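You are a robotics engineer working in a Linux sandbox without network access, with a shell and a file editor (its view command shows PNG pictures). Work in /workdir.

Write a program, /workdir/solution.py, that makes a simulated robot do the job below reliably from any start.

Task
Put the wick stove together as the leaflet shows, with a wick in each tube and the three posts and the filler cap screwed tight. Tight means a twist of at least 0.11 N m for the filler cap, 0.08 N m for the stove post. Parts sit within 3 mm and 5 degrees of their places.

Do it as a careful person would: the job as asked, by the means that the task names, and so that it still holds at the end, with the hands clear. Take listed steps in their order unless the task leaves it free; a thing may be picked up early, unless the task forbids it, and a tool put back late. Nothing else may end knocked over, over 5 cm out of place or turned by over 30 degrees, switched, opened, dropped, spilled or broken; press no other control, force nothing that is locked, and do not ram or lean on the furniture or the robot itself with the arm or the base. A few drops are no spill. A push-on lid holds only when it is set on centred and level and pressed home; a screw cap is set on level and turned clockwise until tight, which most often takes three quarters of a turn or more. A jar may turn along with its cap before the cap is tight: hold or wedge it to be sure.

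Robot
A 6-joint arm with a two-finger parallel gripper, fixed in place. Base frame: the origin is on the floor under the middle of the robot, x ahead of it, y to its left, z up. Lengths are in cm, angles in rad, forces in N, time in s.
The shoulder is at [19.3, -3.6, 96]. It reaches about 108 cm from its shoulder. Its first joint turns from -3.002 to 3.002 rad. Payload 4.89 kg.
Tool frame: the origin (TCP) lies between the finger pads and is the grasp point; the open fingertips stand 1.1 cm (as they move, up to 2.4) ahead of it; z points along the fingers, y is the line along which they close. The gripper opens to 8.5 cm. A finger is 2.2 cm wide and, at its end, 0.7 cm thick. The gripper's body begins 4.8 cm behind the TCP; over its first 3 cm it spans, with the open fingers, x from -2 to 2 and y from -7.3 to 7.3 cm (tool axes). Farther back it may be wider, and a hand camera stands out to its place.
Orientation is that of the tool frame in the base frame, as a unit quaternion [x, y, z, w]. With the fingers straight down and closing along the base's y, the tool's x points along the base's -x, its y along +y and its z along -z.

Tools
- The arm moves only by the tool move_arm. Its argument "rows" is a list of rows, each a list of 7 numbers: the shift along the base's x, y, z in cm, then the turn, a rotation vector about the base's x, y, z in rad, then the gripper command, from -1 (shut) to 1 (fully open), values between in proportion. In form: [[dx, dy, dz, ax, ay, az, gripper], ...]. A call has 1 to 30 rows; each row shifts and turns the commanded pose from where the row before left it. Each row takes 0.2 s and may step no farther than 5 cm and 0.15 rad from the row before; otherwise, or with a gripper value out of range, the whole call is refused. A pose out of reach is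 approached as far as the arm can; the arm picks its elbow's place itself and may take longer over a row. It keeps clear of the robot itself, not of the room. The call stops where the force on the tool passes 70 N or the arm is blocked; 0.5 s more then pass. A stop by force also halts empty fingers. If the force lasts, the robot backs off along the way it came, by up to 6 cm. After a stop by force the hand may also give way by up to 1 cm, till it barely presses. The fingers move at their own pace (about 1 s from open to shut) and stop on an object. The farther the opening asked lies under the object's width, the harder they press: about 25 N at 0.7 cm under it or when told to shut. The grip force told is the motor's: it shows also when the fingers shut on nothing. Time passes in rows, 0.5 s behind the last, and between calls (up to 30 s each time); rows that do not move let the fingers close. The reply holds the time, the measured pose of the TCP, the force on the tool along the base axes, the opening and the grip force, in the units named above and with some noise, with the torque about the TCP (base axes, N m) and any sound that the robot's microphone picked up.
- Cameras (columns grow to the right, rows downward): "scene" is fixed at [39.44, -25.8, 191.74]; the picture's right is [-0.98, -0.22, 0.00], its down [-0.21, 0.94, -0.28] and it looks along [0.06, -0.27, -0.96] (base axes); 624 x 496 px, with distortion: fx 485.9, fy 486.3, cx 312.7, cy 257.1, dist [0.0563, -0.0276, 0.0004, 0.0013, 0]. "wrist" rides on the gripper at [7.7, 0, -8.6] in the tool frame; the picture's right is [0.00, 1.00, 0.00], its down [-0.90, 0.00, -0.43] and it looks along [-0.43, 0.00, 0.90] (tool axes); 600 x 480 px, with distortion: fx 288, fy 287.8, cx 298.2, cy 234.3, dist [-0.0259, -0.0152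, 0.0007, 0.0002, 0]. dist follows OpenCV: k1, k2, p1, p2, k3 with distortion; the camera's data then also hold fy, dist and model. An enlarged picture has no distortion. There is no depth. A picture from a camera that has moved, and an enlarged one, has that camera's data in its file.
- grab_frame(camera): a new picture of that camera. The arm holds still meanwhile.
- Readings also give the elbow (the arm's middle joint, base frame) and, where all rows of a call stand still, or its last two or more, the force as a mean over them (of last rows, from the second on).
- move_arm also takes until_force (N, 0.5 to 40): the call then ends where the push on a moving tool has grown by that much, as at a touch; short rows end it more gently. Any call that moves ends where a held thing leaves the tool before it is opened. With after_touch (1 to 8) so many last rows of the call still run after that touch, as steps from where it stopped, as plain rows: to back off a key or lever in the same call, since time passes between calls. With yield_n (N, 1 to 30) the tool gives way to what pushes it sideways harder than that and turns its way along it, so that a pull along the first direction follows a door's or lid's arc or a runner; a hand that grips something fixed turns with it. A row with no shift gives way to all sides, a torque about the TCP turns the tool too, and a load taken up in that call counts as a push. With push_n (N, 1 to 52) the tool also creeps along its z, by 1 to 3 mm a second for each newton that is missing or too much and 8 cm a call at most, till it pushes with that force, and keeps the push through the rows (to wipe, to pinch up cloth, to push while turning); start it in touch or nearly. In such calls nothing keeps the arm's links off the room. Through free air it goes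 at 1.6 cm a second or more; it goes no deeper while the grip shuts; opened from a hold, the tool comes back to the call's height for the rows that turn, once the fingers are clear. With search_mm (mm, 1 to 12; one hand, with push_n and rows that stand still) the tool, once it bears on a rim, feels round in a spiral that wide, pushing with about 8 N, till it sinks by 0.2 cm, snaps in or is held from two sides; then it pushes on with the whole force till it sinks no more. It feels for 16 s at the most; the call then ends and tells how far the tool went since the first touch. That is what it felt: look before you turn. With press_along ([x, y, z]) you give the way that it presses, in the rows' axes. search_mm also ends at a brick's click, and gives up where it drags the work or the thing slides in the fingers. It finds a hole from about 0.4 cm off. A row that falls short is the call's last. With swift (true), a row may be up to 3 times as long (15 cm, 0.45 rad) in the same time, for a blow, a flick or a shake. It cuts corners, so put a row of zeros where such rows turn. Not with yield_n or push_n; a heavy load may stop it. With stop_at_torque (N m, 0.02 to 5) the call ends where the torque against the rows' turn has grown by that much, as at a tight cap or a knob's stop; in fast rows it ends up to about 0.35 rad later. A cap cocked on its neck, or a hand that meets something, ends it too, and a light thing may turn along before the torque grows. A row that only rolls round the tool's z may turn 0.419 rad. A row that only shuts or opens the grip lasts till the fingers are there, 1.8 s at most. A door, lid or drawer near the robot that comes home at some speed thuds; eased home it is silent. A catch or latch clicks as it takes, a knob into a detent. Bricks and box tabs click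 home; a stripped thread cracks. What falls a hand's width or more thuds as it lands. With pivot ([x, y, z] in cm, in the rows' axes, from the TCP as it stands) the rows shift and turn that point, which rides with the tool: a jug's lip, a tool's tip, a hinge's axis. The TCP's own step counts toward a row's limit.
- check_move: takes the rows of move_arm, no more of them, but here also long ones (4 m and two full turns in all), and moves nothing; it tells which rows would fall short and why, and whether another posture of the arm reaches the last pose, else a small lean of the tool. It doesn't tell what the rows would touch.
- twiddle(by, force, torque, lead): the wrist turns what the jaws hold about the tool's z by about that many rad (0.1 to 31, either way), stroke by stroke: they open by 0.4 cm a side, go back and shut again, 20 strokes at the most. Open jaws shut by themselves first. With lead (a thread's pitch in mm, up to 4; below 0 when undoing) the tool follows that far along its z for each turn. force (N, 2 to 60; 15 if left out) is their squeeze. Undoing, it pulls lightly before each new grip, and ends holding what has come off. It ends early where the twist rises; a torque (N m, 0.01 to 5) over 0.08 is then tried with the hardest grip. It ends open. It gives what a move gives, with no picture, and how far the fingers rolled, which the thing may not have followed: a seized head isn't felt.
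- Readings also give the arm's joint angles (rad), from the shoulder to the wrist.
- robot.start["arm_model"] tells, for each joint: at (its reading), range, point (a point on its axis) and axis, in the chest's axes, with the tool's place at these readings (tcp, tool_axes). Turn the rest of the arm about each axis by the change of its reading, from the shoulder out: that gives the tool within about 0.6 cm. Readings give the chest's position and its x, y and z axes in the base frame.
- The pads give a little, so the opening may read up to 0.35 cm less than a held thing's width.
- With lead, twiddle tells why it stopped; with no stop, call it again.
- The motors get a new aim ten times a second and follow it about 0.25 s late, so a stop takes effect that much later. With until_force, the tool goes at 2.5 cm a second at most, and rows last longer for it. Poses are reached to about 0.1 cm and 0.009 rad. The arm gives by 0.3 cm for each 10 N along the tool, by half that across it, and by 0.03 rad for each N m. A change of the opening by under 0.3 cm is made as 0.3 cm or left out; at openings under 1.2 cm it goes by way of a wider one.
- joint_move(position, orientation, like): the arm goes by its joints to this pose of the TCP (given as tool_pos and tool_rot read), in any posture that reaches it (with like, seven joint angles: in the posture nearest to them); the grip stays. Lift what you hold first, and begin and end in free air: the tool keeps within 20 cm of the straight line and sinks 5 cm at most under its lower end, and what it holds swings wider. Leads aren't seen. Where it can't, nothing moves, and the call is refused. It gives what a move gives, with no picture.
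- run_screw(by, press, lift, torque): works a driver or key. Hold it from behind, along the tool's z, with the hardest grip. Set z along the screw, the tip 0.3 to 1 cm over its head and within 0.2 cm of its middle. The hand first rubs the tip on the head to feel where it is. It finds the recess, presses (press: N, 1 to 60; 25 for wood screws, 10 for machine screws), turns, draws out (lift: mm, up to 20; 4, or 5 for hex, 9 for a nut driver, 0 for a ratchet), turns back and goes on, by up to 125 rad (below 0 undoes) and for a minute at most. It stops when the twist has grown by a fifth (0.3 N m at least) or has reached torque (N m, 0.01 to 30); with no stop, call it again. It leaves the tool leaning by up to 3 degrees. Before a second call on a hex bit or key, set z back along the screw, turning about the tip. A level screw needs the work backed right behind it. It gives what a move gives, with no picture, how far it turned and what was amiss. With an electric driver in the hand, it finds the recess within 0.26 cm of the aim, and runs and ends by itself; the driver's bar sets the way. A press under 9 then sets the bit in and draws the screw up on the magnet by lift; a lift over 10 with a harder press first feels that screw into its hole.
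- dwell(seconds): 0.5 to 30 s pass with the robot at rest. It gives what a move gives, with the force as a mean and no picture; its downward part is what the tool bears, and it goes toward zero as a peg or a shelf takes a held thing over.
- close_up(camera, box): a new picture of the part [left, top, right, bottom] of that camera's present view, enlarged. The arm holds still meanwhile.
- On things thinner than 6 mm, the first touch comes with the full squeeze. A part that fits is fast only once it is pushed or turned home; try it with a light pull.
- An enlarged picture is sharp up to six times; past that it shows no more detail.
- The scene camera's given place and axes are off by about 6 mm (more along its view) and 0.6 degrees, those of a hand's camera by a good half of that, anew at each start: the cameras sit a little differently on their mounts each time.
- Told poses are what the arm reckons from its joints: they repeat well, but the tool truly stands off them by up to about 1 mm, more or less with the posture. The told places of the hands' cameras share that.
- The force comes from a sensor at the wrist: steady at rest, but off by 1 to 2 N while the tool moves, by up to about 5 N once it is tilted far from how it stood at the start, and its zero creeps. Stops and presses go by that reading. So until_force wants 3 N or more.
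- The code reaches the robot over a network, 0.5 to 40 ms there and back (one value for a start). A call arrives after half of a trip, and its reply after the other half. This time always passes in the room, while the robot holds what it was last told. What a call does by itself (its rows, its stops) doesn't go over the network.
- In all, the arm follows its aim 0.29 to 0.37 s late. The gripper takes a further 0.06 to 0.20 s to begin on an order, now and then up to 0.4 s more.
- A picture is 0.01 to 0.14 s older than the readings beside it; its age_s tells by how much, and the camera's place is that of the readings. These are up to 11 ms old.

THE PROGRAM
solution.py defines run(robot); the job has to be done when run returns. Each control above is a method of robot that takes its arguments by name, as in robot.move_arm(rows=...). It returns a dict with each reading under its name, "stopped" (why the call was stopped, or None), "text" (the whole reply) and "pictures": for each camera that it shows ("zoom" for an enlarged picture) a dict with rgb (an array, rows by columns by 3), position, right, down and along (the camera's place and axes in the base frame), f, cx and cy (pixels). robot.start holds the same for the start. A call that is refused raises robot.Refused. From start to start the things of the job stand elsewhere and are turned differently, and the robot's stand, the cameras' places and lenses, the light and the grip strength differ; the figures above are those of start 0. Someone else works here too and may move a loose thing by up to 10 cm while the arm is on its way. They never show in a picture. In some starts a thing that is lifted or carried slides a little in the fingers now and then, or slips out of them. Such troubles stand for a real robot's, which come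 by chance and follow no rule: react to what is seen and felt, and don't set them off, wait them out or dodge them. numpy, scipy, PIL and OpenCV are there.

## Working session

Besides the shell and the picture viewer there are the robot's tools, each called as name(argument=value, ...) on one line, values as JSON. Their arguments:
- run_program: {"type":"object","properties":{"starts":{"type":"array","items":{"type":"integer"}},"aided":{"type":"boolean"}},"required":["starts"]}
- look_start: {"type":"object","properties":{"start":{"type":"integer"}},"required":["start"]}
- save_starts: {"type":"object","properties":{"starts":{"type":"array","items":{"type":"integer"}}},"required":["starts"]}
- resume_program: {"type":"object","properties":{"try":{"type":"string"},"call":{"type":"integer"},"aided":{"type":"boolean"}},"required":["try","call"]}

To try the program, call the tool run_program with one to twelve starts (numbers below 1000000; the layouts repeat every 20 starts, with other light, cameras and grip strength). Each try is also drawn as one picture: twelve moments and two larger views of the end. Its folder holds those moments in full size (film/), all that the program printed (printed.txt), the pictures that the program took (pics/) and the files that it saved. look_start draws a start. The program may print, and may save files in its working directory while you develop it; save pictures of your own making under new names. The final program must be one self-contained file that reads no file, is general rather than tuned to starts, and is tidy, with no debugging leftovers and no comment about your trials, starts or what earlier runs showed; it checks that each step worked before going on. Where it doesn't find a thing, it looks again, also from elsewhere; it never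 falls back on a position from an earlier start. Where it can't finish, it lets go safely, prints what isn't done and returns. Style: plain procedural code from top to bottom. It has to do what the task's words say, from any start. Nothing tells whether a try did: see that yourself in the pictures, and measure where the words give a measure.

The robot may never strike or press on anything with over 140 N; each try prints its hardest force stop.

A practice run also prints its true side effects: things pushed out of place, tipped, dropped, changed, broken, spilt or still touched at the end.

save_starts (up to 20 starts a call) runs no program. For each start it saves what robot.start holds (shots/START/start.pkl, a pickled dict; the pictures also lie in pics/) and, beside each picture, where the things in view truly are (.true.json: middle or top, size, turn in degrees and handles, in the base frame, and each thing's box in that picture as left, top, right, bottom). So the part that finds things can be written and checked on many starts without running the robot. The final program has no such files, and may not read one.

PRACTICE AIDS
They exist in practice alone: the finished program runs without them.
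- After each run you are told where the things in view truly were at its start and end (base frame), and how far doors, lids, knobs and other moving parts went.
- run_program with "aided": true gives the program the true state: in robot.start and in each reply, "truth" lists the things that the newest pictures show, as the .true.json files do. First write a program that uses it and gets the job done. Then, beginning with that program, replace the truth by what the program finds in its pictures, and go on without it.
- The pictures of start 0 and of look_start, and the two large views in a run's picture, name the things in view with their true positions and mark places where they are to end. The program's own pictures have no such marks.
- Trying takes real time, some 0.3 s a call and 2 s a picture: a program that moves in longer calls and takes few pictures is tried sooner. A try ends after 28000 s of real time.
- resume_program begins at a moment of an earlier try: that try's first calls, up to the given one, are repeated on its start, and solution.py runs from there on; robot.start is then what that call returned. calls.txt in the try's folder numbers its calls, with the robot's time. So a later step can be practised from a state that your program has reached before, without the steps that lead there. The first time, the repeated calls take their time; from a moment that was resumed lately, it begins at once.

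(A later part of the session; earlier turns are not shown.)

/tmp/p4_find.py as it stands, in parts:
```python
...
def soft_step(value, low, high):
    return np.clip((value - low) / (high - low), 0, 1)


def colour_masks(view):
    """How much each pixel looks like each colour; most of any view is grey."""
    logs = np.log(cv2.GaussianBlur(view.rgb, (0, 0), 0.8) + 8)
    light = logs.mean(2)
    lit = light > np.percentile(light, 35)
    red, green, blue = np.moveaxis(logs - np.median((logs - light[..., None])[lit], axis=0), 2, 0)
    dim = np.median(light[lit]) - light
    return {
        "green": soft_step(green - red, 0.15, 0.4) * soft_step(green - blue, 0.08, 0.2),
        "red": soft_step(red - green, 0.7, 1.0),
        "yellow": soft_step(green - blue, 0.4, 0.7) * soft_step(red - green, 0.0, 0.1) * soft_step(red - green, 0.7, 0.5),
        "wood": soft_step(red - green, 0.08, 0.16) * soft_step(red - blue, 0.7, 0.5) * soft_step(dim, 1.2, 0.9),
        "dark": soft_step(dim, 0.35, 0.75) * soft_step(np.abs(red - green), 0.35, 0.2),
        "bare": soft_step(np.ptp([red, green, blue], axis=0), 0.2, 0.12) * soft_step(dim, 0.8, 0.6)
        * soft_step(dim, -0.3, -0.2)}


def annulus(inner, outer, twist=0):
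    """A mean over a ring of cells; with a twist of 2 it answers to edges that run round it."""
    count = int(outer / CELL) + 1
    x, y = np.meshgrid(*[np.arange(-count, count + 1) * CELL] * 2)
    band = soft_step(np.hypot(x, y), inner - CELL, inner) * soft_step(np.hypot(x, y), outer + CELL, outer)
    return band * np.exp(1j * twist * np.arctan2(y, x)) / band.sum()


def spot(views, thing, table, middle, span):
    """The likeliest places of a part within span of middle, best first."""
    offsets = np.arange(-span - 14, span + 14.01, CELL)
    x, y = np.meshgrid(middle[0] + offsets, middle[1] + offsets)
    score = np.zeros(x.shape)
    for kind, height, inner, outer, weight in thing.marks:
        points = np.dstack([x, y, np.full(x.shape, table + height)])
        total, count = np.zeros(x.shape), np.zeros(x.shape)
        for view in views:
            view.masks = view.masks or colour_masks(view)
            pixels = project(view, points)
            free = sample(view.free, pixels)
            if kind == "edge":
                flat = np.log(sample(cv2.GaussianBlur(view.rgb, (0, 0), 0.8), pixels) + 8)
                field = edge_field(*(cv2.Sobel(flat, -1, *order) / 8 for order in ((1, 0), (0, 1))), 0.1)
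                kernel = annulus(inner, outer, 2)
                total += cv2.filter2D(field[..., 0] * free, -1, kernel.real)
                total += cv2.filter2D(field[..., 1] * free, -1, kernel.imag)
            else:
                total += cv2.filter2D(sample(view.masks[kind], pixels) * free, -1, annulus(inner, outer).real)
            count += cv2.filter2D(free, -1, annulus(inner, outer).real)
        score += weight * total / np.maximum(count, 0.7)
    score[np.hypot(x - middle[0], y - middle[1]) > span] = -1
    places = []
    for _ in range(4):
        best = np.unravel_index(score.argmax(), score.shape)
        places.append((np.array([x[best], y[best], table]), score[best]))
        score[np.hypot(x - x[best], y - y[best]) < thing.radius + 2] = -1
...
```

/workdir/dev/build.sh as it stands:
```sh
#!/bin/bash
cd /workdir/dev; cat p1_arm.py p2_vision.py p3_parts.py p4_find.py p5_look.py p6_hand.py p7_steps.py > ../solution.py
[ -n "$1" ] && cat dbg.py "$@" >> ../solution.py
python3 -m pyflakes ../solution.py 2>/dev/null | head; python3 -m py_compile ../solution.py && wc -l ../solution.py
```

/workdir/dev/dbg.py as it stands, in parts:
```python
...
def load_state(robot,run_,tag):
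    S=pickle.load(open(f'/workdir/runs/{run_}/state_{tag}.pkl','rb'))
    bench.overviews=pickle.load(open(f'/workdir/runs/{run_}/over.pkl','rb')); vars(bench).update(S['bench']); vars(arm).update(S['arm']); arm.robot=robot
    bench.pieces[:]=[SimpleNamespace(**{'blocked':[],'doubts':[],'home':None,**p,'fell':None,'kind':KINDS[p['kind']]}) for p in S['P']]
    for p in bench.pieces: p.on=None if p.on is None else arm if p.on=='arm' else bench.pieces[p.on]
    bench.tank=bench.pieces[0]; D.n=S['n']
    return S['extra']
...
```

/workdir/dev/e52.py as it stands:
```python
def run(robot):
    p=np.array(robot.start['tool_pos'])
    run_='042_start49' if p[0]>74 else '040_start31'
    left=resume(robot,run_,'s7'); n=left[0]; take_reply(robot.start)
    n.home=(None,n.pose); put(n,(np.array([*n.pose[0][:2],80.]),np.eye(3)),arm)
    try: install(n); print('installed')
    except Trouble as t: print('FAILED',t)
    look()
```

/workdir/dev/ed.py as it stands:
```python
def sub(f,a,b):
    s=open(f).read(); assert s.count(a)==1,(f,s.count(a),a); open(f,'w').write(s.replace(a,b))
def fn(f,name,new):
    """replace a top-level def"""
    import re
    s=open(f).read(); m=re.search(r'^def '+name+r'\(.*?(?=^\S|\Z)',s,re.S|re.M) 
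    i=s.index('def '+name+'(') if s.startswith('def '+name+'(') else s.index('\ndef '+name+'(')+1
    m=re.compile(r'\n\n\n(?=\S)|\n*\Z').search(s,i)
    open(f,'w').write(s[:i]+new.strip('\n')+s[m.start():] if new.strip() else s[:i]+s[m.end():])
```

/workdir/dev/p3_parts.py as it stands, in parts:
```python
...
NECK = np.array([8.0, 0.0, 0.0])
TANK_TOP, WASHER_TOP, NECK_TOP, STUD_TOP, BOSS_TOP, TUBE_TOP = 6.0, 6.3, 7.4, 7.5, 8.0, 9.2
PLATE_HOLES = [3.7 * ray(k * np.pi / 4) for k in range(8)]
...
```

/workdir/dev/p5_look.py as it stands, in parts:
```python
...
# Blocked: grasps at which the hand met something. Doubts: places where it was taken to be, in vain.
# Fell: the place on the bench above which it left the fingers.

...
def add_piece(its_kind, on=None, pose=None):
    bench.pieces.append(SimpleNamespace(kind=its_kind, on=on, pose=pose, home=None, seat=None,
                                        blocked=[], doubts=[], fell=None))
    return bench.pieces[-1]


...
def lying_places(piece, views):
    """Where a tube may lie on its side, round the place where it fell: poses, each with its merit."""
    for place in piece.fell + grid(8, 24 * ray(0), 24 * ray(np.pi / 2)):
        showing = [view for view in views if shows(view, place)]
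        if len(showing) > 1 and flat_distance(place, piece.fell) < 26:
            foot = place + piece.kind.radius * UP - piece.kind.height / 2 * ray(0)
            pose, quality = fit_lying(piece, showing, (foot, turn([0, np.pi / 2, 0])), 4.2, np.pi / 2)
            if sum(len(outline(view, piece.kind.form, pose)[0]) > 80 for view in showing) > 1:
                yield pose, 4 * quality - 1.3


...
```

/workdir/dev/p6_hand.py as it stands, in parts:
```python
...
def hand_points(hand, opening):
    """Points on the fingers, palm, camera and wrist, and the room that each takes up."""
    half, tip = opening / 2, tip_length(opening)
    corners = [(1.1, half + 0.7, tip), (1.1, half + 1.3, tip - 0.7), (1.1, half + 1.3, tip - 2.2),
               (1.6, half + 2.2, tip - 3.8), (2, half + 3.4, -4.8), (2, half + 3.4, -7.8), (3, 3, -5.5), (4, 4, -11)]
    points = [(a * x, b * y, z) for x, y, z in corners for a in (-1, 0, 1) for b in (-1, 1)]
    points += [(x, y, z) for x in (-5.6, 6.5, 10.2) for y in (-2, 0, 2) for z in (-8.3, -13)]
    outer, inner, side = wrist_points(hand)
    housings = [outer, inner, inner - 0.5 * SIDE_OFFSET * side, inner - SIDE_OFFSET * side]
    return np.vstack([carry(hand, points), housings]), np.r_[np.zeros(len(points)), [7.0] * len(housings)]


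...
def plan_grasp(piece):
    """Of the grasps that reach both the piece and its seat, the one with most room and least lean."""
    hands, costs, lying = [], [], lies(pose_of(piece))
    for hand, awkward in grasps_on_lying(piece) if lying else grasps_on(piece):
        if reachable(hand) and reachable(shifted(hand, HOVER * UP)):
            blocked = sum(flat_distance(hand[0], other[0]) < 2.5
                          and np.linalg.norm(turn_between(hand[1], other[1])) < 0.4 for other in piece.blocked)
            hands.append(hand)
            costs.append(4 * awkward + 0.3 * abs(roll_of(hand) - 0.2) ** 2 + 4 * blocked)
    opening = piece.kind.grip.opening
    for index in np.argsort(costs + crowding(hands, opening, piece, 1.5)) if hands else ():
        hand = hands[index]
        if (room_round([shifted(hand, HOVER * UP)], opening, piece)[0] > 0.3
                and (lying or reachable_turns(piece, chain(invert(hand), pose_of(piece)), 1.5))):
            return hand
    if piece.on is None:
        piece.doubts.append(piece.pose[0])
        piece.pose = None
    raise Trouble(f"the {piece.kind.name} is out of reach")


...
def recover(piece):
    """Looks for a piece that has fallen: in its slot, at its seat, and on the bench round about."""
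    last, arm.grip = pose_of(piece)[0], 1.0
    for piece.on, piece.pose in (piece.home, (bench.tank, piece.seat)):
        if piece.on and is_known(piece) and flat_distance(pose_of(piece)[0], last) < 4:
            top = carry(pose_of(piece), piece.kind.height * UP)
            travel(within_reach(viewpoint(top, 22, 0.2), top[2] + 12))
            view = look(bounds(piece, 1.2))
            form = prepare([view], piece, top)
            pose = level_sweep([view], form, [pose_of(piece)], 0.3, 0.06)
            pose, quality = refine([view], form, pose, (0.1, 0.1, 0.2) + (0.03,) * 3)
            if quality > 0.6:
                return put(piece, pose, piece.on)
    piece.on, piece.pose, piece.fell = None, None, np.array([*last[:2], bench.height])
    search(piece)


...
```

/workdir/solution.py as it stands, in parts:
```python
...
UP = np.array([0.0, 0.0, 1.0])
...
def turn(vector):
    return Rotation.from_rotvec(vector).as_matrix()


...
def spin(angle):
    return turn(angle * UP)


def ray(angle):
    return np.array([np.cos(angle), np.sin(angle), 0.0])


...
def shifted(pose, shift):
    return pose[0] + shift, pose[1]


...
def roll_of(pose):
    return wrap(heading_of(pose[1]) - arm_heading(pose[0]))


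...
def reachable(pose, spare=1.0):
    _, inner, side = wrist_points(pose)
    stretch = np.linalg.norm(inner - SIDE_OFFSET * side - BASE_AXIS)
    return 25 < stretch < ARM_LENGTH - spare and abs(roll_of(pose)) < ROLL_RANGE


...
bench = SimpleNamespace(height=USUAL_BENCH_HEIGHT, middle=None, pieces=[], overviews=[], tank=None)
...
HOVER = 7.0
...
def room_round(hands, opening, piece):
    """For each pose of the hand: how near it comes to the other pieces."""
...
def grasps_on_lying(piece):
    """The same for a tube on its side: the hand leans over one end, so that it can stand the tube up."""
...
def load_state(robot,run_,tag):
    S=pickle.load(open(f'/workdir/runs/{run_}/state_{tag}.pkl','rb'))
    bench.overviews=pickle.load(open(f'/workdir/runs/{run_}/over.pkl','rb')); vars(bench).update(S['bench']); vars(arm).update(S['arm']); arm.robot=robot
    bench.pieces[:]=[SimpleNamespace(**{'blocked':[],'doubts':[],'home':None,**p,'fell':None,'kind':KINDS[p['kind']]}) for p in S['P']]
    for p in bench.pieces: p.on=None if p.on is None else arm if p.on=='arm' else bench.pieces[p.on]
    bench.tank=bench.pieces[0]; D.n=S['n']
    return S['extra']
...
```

```bash
cd /workdir; for r in 049_start31 050_start31; do grep -v "fit_lying narrow chimney q=0.[0-6]" runs/$r/log.txt | cut -c1-170 | head -24 | grep -v "until_force': 15"; echo; done; grep "IDENT\|TROUBLE\|PLAN" runs/051_start49/log.txt | cut -c1-150 | head -20
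cat > /tmp/t.py <<'EOF'
import sys,json,pickle,os,time
sys.path.insert(0,'/workdir/dev'); os.chdir('/tmp')
exec(open('/workdir/solution.py').read())
load_state(None,'042_start49','s7'); n=bench.pieces[7]
mid=np.array([81.8,-20.8,75.7])
for a in np.arange(0,np.pi,np.pi/12):
    n.pose=(mid-3.5*ray(a),spin(a)@turn([0,np.pi/2,0]))
    print('%.2f'%a,[(int(reachable(h)),int(reachable(shifted(h,HOVER*UP))),round(float(roll_of(h)),1),round(float(room_round([shifted(h,HOVER*UP)],7.6,n)[0]),1)) for h,c in list(grasps_on_lying(n))[::3]])
EOF
python3 /tmp/t.py
```

```text
[309] STATE s7 call 309 t 511 real 1
[309] STEP 7 narrow chimney
[316]   fit#1 fit_standing narrow chimney q=0.31 n=858 [ 77.171 -20.632  72.787] d [0.101 0.123 0.   ] [0. 0. 0.] tilt 0.000
[316]   fit#27 fit_lying narrow chimney q=0.80 n=807 [ 75.712 -20.14   75.477] d [-0.142  0.215 -0.17 ] [-0.015 -0.078 -0.08 ] tilt 1.491
[316] IDENTIFY narrow chimney (array([ 75.712, -20.14 ,  75.477]), np.float64(1.5))
[316] PLAN_GRASP narrow chimney [ 76.388 -20.304  76.274] lean 0.62 roll 0.23
[319]   fit#39 fit_lying narrow chimney q=0.94 n=264 [ 75.726 -20.053  75.636] d [-0.137  0.087  0.159] [-0.006 -0.023  0.001] tilt 1.467
[321]   move_arm {'until_force': 6} 8 z 76.55 F [0.1, 1.6, -0.9] T [-0.24, -0.07, -0.04] w 7.64 
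[326]   move_arm {'until_force': 8} 9 z 80.51 F [-0.3, 1.0, -2.6] T [-0.19, -0.19, 0.0] w 5.73 
[327]   fit#40 check_hold narrow chimney q=0.95 n=221 [ 75.77  -20.132  79.594] d [-0.01   0.012 -0.001] [ 0.     0.001 -0.001] tilt 1.469
[332]   move_arm {'until_force': 4} 20 z 79.28 F [2.1, 2.4, 3.5] T [-0.05, -0.07, 0.03] w 5.73 stopped in row 20: the force on the tool changed by as much as was asked; t
[334] PLAN_GRASP narrow chimney [ 69.784 -18.612  79.148] lean 0.00 roll 0.49
[338]   fit#41 fit_standing narrow chimney q=0.94 n=295 [ 69.882 -18.575  72.787] d [-0.052  0.037  0.   ] [0. 0. 0.] tilt 0.000
[340]   move_arm {'until_force': 6} 8 z 79.24 F [0.5, -0.1, 1.0] T [0.0, 0.07, 0.02] w 7.6 
[345]   move_arm {'until_force': 8} 9 z 83.27 F [0.1, -0.1, 0.1] T [0.01, 0.02, 0.0] w 5.66 
[346]   fit#42 check_hold narrow chimney q=0.41 n=241 [ 69.897 -18.5    76.716] d [0.05  0.022 0.008] [0.    0.006 0.   ] tilt 0.006
[346]   fit#43 check_hold narrow chimney q=0.89 n=274 [ 69.915 -18.493  75.589] d [-0.017  0.028  0.034] [-0.002  0.001 -0.001] tilt 0.003
[347]   move_arm {'until_force': 4} 16 z 80.47 F [0.3, 0.1, 1.0] T [-0.04, 0.01, 0.02] w 5.66 stopped in row 14: the force on the tool changed by as much as was asked; th
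[349] PLAN_GRASP narrow chimney [ 69.882 -18.575  79.148] lean 0.00 roll 0.49
[353]   fit#44 fit_standing narrow chimney q=0.95 n=294 [ 69.952 -18.562  72.787] d [0.069 0.013 0.   ] [0. 0. 0.] tilt 0.000

[309] STATE s7 call 309 t 513 real 18
[309] STEP 7 narrow chimney
[310]   move_arm {} 2 z 102.89 F [0.3, 0.5, 0.9] T [-0.07, 0.06, -0.01] w 7.64 heard: thud
[316]   fit#1 fit_standing narrow chimney q=0.79 n=882 [ 68.856 -18.011  72.787] d [0.072 0.101 0.   ] [0. 0. 0.] tilt 0.000
[316] IDENTIFY narrow chimney (array([ 68.856, -18.011,  72.787]), np.float64(0.0))
[316] PLAN_GRASP narrow chimney [ 68.856 -18.011  79.148] lean 0.00 roll 0.22
[319]   fit#39 fit_standing narrow chimney q=0.96 n=296 [ 68.884 -17.987  72.787] d [0.028 0.024 0.   ] [0. 0. 0.] tilt 0.000
[321]   move_arm {'until_force': 6} 8 z 79.25 F [0.7, 0.3, 1.2] T [-0.07, 0.13, 0.03] w 7.6 
[323]   move_arm {'until_force': 8} 9 z 83.20 F [0.7, -0.6, -0.1] T [0.07, 0.1, -0.01] w 5.73 
[324]   fit#40 check_hold narrow chimney q=0.94 n=241 [ 68.867 -17.966  76.724] d [0.006 0.025 0.008] [0.    0.001 0.   ] tilt 0.001
[329]   fit#41 check_hold narrow chimney q=0.89 n=241 [ 54.817 -55.324  86.342] d [0.    0.005 0.004] [-0.001  0.     0.   ] tilt 0.003
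[330]   fit#42 track_tank tank q=0.84 n=572 [ 54.865 -55.275  72.797] d [ 0.054 -0.015  0.001] [0.    0.    0.001] tilt 0.000
[332]   fit#43 check_hold narrow chimney q=0.90 n=241 [ 54.891 -55.333  82.705] d [ 0.005 -0.005 -0.004] [ 0.001  0.    -0.   ] tilt 0.002
[333]   fit#44 track_tank tank q=0.83 n=503 [ 54.866 -55.312  72.794] d [ 0.    -0.036 -0.003] [0. 0. 0.] tilt 0.000
[335]   move_arm {'until_force': 4} 14 z 87.67 F [0.4, -0.2, 1.6] T [0.01, 0.08, 0.03] w 5.73 stopped in row 14: the force on the tool changed by as much as was asked; th
[335] SINK narrow chimney attempt 0 gap -0.01 off [ 0.045 -0.086]
[336]   fit#45 track_tank tank q=0.85 n=468 [ 54.887 -55.291  72.797] d [0.021 0.021 0.003] [0. 0. 0.] tilt 0.000
[340]   fit#46 track_tank tank q=0.85 n=554 [ 54.877 -55.29   72.802] d [-0.009  0.001  0.005] [ 0.     0.    -0.001] tilt 0.000
[341]   fit#47 sits_right narrow chimney q=0.87 n=275 [ 54.931 -55.378  81.201] d [-0.006  0.032 -0.002] [ 0.001 -0.    -0.   ] tilt 0.001
[341]   fit#48 sits_right narrow chimney q=0.87 n=276 [ 54.931 -55.377  81.201] d [0.001 0.01  0.007] [0.002 0.    0.   ] tilt 0.001
[341] SITS_RIGHT narrow chimney True [-0.101  0.015 -0.002]

[324] PLAN_GRASP narrow chimney [ 78.43  -24.484  79.197] lean 0.00 roll 0.24
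[329] IDENTIFY narrow chimney (array([ 79.633, -21.989,  72.835]), np.float64(0.0))
[331] IDENTIFY narrow chimney False
[338] IDENTIFY narrow chimney (array([ 86.579, -70.744,  72.835]), np.float64(0.0))
[338] TROUBLE the narrow chimney is out of reach
[346] IDENTIFY narrow chimney (array([ 86.656, -70.712,  72.835]), np.float64(0.0))
[346] TROUBLE the narrow chimney is out of reach
[354] IDENTIFY narrow chimney (array([  53.486, -119.35 ,   72.835]), np.float64(0.0))
[354] TROUBLE the narrow chimney is out of reach
[362] IDENTIFY narrow chimney False
[370] IDENTIFY narrow chimney (array([ 82.515, -20.152,  72.835]), np.float64(0.0))
[370] PLAN_GRASP narrow chimney [ 82.515 -20.152  79.197] lean 0.00 roll 1.74
[374] IDENTIFY narrow chimney False
[381] IDENTIFY narrow chimney False
[389] IDENTIFY narrow chimney False
[396] IDENTIFY narrow chimney (array([ 88.684, -60.173,  72.835]), np.float64(0.0))
[396] PLAN_GRASP narrow chimney [ 88.575 -59.984  79.475] lean 0.60 roll -0.29
[400] IDENTIFY narrow chimney (array([ 93.627, -63.213,  72.835]), np.float64(0.0))
[402] IDENTIFY narrow chimney False
[409] IDENTIFY narrow chimney False
0.00 [(0, 0, 0.4, 8.5), (0, 0, -2.7, 9.3), (1, 1, -2.7, 8.9), (1, 1, 0.4, 9.8)]
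0.26 [(0, 0, 0.7, 8.8), (0, 0, -2.4, 9.0), (1, 1, -2.4, 9.1), (1, 1, 0.7, 9.3)]
0.52 [(0, 0, 1.0, 8.3), (1, 1, -2.2, 8.6), (1, 1, -2.2, 8.2), (1, 1, 1.0, 9.0)]
0.79 [(0, 0, 1.2, 8.0), (1, 1, -1.9, 8.0), (1, 1, -1.9, 8.2), (1, 1, 1.2, 8.5)]
1.05 [(1, 1, 1.5, 7.7), (1, 1, -1.7, 7.7), (1, 1, -1.6, 7.7), (1, 1, 1.5, 7.9)]
1.31 [(1, 1, 1.7, 7.8), (1, 1, -1.4, 8.0), (1, 1, -1.4, 7.7), (1, 1, 1.8, 7.7)]
1.57 [(1, 1, 2.0, 8.3), (1, 1, -1.1, 8.6), (1, 1, -1.1, 8.1), (1, 1, 2.0, 8.0)]
1.83 [(1, 1, 2.3, 9.1), (1, 1, -0.9, 9.3), (0, 0, -0.9, 8.3), (1, 1, 2.3, 8.7)]
2.09 [(1, 1, 2.5, 9.6), (1, 1, -0.6, 9.9), (0, 0, -0.6, 8.8), (1, 0, 2.5, 9.4)]
2.36 [(1, 1, 2.8, 9.2), (1, 1, -0.3, 9.4), (0, 0, -0.3, 8.3), (0, 0, 2.8, 9.0)]
2.62 [(0, 0, 3.1, 9.2), (1, 1, -0.1, 9.2), (0, 0, -0.1, 8.3), (0, 0, 3.1, 9.0)]
2.88 [(0, 0, -3.0, 8.8), (1, 1, 0.2, 9.5), (0, 0, 0.2, 8.3), (0, 0, -3.0, 9.3)]
```

```bash
cd /workdir/dev; sed -i 's/piece\.fell/piece.lost/g; s/fell=None/lost=None/' p5_look.py p6_hand.py; sed -i "s/'fell':None/'lost':None/" dbg.py; cat > /tmp/e.py <<'EOF'
import sys; sys.path.insert(0,'/workdir/dev')
from ed import *
sub('p5_look.py','# Fell: the place on the bench above which it left the fingers.','# Lost: the place on the bench where it went missing.')
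sub('p5_look.py','round the place where it fell:','round where it went missing:')
sub('p5_look.py','''        piece.doubts.append(piece.pose[0])
        if not identify''','''        piece.doubts.append(piece.pose[0])
        if piece.lost is None:
            piece.lost = piece.pose[0]
        if not identify''')
EOF
python3 /tmp/e.py; ./build.sh e52.py
```

```text
1606 ../solution.py
```

resume_program(try="043_start49", call=331)

```text
start 49: the program ran to its end; ended at 728 s after 69 calls; force stops 0; side effects: none; picture: runs/052_start49/film.png
truly, at the start (base frame, cm): stove tank middle [58.8, -58.6, 77.6], turned -132.0 degrees; burner plate middle [80.2, -46.9, 74.4], turned -128.0 degrees; stiff wick middle [73.1, -32.0, 76.3], turned -143.0 degrees; stiff wick middle [70.3, -34.2, 76.3], turned -143.0 degrees; stiff wick middle [67.4, -36.4, 76.3], turned -143.0 degrees; stiff wick middle [64.5, -38.6, 76.3], turned -143.0 degrees; stiff wick middle [75.4, -35.0, 76.3], turned -143.0 degrees; stiff wick middle [72.6, -37.2, 76.3], turned -143.0 degrees; stiff wick middle [69.7, -39.4, 76.3], turned -143.0 degrees; stiff wick middle [66.8, -41.6, 76.3], turned -143.0 degrees; narrow chimney middle [78.4, -24.4, 76.5], turned 145.0 degrees; middle chimney middle [44.3, -73.9, 77.4], turned -150.0 degrees; green jacket middle [39.4, -93.4, 78.3], turned -103.0 degrees; flame spreader middle [26.5, -83.9, 74.5], turned -132.0 degrees; pan ring middle [94.2, -33.4, 74.2], turned -41.0 degrees; filler cap middle [33.8, -61.8, 73.8], turned 39.0 degrees
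truly, at the end (base frame, cm): stove tank middle [58.8, -58.6, 77.6], turned -132.0 degrees; burner plate middle [58.8, -58.6, 82.4], turned 137.0 degrees; stiff wick middle [57.3, -55.2, 81.8], turned -57.0 degrees; stiff wick middle [62.1, -57.0, 81.8], turned -76.0 degrees; stiff wick middle [60.0, -55.0, 81.8], turned -162.0 degrees; stiff wick middle [62.3, -59.8, 81.8], turned -118.0 degrees; stiff wick middle [55.3, -57.3, 81.8], turned -132.0 degrees; narrow chimney middle [58.8, -58.5, 84.9], turned 52.0 degrees; middle chimney middle [44.3, -73.9, 77.4], turned -150.0 degrees; green jacket middle [39.4, -93.4, 78.3], turned -103.0 degrees; flame spreader middle [26.5, -83.9, 74.5], turned -132.0 degrees; pan ring middle [94.2, -33.4, 74.2], turned -41.0 degrees; filler cap middle [52.9, -53.2, 80.1], turned 30.0 degrees; stove post middle [39.3, -64.9, 80.9], turned -135.0 degrees; stove post middle [35.8, -68.4, 80.9], turned -135.0 degrees; stove post middle [32.2, -72.0, 80.9], turned -135.0 degrees
installed
```

```bash
cd /workdir; dev/build.sh; python3 - <<'EOF'
import ast,re,collections
s=open('/workdir/solution.py').read(); t=ast.parse(s)
names=[]
for n in t.body:
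    if isinstance(n,(ast.FunctionDef,ast.ClassDef)): names.append(n.name)
    elif isinstance(n,ast.Assign):
        for x in ast.walk(n.targets[0]):
            if isinstance(x,ast.Name): names.append(x.id)
use=collections.Counter(x.id for x in ast.walk(t) if isinstance(x,ast.Name) and isinstance(x.ctx,ast.Load))
print('unused',[n for n in names if not use[n]])
for f in t.body:
    if isinstance(f,ast.FunctionDef):
        st={x.id for x in ast.walk(f) if isinstance(x,ast.Name) and isinstance(x.ctx,ast.Store)}|{a.arg for a in f.args.args}
        ld={x.id for x in ast.walk(f) if isinstance(x,ast.Name) and isinstance(x.ctx,ast.Load)}
        if st-ld-{'_'}: print(f.name,'unused locals',st-ld-{'_'})
        sh=st&set(names)
        if sh: print(f.name,'shadows',sh)
print('long',[(i+1,len(l)) for i,l in enumerate(s.split('\n')) if len(l)>115])
print(re.findall(r'\n\n\n\n+.{0,40}',s))
print([ (i+1) for i,l in enumerate(s.split('\n')) if l.startswith('# ---') and s.split('\n')[i-2]!=''])
EOF
```

```text
1509 ../solution.py
unused ['STUD_TOP', 'run']
sweep unused locals {'score'}
annulus shadows {'twist'}
spot shadows {'kind'}
long [(618, 122), (997, 117)]
[]
[11, 1430]
```

```bash
cd /workdir/dev; cat > /tmp/e.py <<'EOF'
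import sys; sys.path.insert(0,'/workdir/dev')
from ed import *
sub('p3_parts.py','TANK_TOP, WASHER_TOP, NECK_TOP, STUD_TOP, BOSS_TOP, TUBE_TOP = 6.0, 6.3, 7.4, 7.5, 8.0, 9.2','TANK_TOP, WASHER_TOP, NECK_TOP, BOSS_TOP, TUBE_TOP = 6.0, 6.3, 7.4, 8.0, 9.2')
sub('p4_find.py','''def annulus(inner, outer, twist=0):
    """A mean over a ring of cells; with a twist of 2 it answers''','''def annulus(inner, outer, order=0):
    """A mean over a ring of cells; with an order of 2 it answers''')
sub('p4_find.py','1j * twist *','1j * order *')
sub('p4_find.py','for kind, height, inner','for colour, height, inner')
sub('p4_find.py','if kind == "edge"','if colour == "edge"')
sub('p4_find.py','view.masks[kind]','view.masks[colour]')
sub('p4_find.py','''        "yellow": soft_step(green - blue, 0.4, 0.7) * soft_step(red - green, 0.0, 0.1) * soft_step(red - green, 0.7, 0.5),
''','''        "yellow": soft_step(green - blue, 0.4, 0.7) * soft_step(red - green, 0.0, 0.1)
        * soft_step(red - green, 0.7, 0.5),
''')
sub('p6_hand.py','''               (1.6, half + 2.2, tip - 3.8), (2, half + 3.4, -4.8), (2, half + 3.4, -7.8), (3, 3, -5.5), (4, 4, -11)]
''','''               (1.6, half + 2.2, tip - 3.8), (2, half + 3.4, -4.8), (2, half + 3.4, -7.8),
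               (3, 3, -5.5), (4, 4, -11)]
''')
s=open('p6_hand.py').read().rstrip('\n')+'\n\n\n'; open('p6_hand.py','w').write(s)
EOF
python3 /tmp/e.py; ./build.sh e0.py; mkdir -p ../bak/053; cp p[1-7]*.py ../bak/053/; cat sm.py | head -30
```

```text
1602 ../solution.py
import sys,glob,re
import numpy as np
for d in sorted(glob.glob(f'/workdir/runs/{sys.argv[1]}*')):
    L=open(d+'/log.txt').read().split('\n'); print('==',d.split('/')[-1],[l for l in L if 'END' in l])
    tw=[];ins=[];low=[]
    for l in L:
        n=l.split(']')[0][1:]
        if 'twiddle' in l: tw.append(re.search(r'rolled: (\S+)',l).group(1)[:5]+('T' if 'torque asked' in l else 'S' if 'stopped' in l else ''))
        m=re.search(r'(SINK|SLIP_IN) (.*) attempt (\d) gap (\S+)',l)
        if m and (m.group(3)!='0' or 'wick' not in l): ins.append(f"{m.group(2).split()[-1][:4]}{m.group(3)}:{m.group(4)}")
        m=re.search(r'fit#(\d+) (\S+) (.*) q=(\S+) n=(\d+) (\[.*?\]) d (\[.*?\]) (\[.*?\])',l)
        if m and m.group(2) in('check_hold','track_tank'):
            dd=np.array(m.group(7)[1:-1].split(),float); rr=np.array(m.group(8)[1:-1].split(),float)
            if float(m.group(4))<.55 or abs(dd).max()>.2 or abs(rr).max()>.03: low.append(f"[{n}]#{m.group(1)} {m.group(2)[:5]} {m.group(3)} q{m.group(4)} n{m.group(5)} d{np.round(dd,2)} r{np.round(rr,2)}")
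        elif 'TROUBLE' in l or 'SITS_RIGHT' in l and 'False' in l or re.search('heard|sound|passed its limit|left the|blocked',l): low.append(l[:330] if 'move_arm' in l else l[:120])
        elif 'IDENTIFY' in l and int(n)>45 or 'PLAN_GRASP' in l and 'lean 0.00' not in l: low.append(l[:100])
    print(' twiddle',*tw); print(' ins',*ins)
    if len(sys.argv)>2: print('\n'.join('  '+x for x in low[:int(sys.argv[2])]))
```

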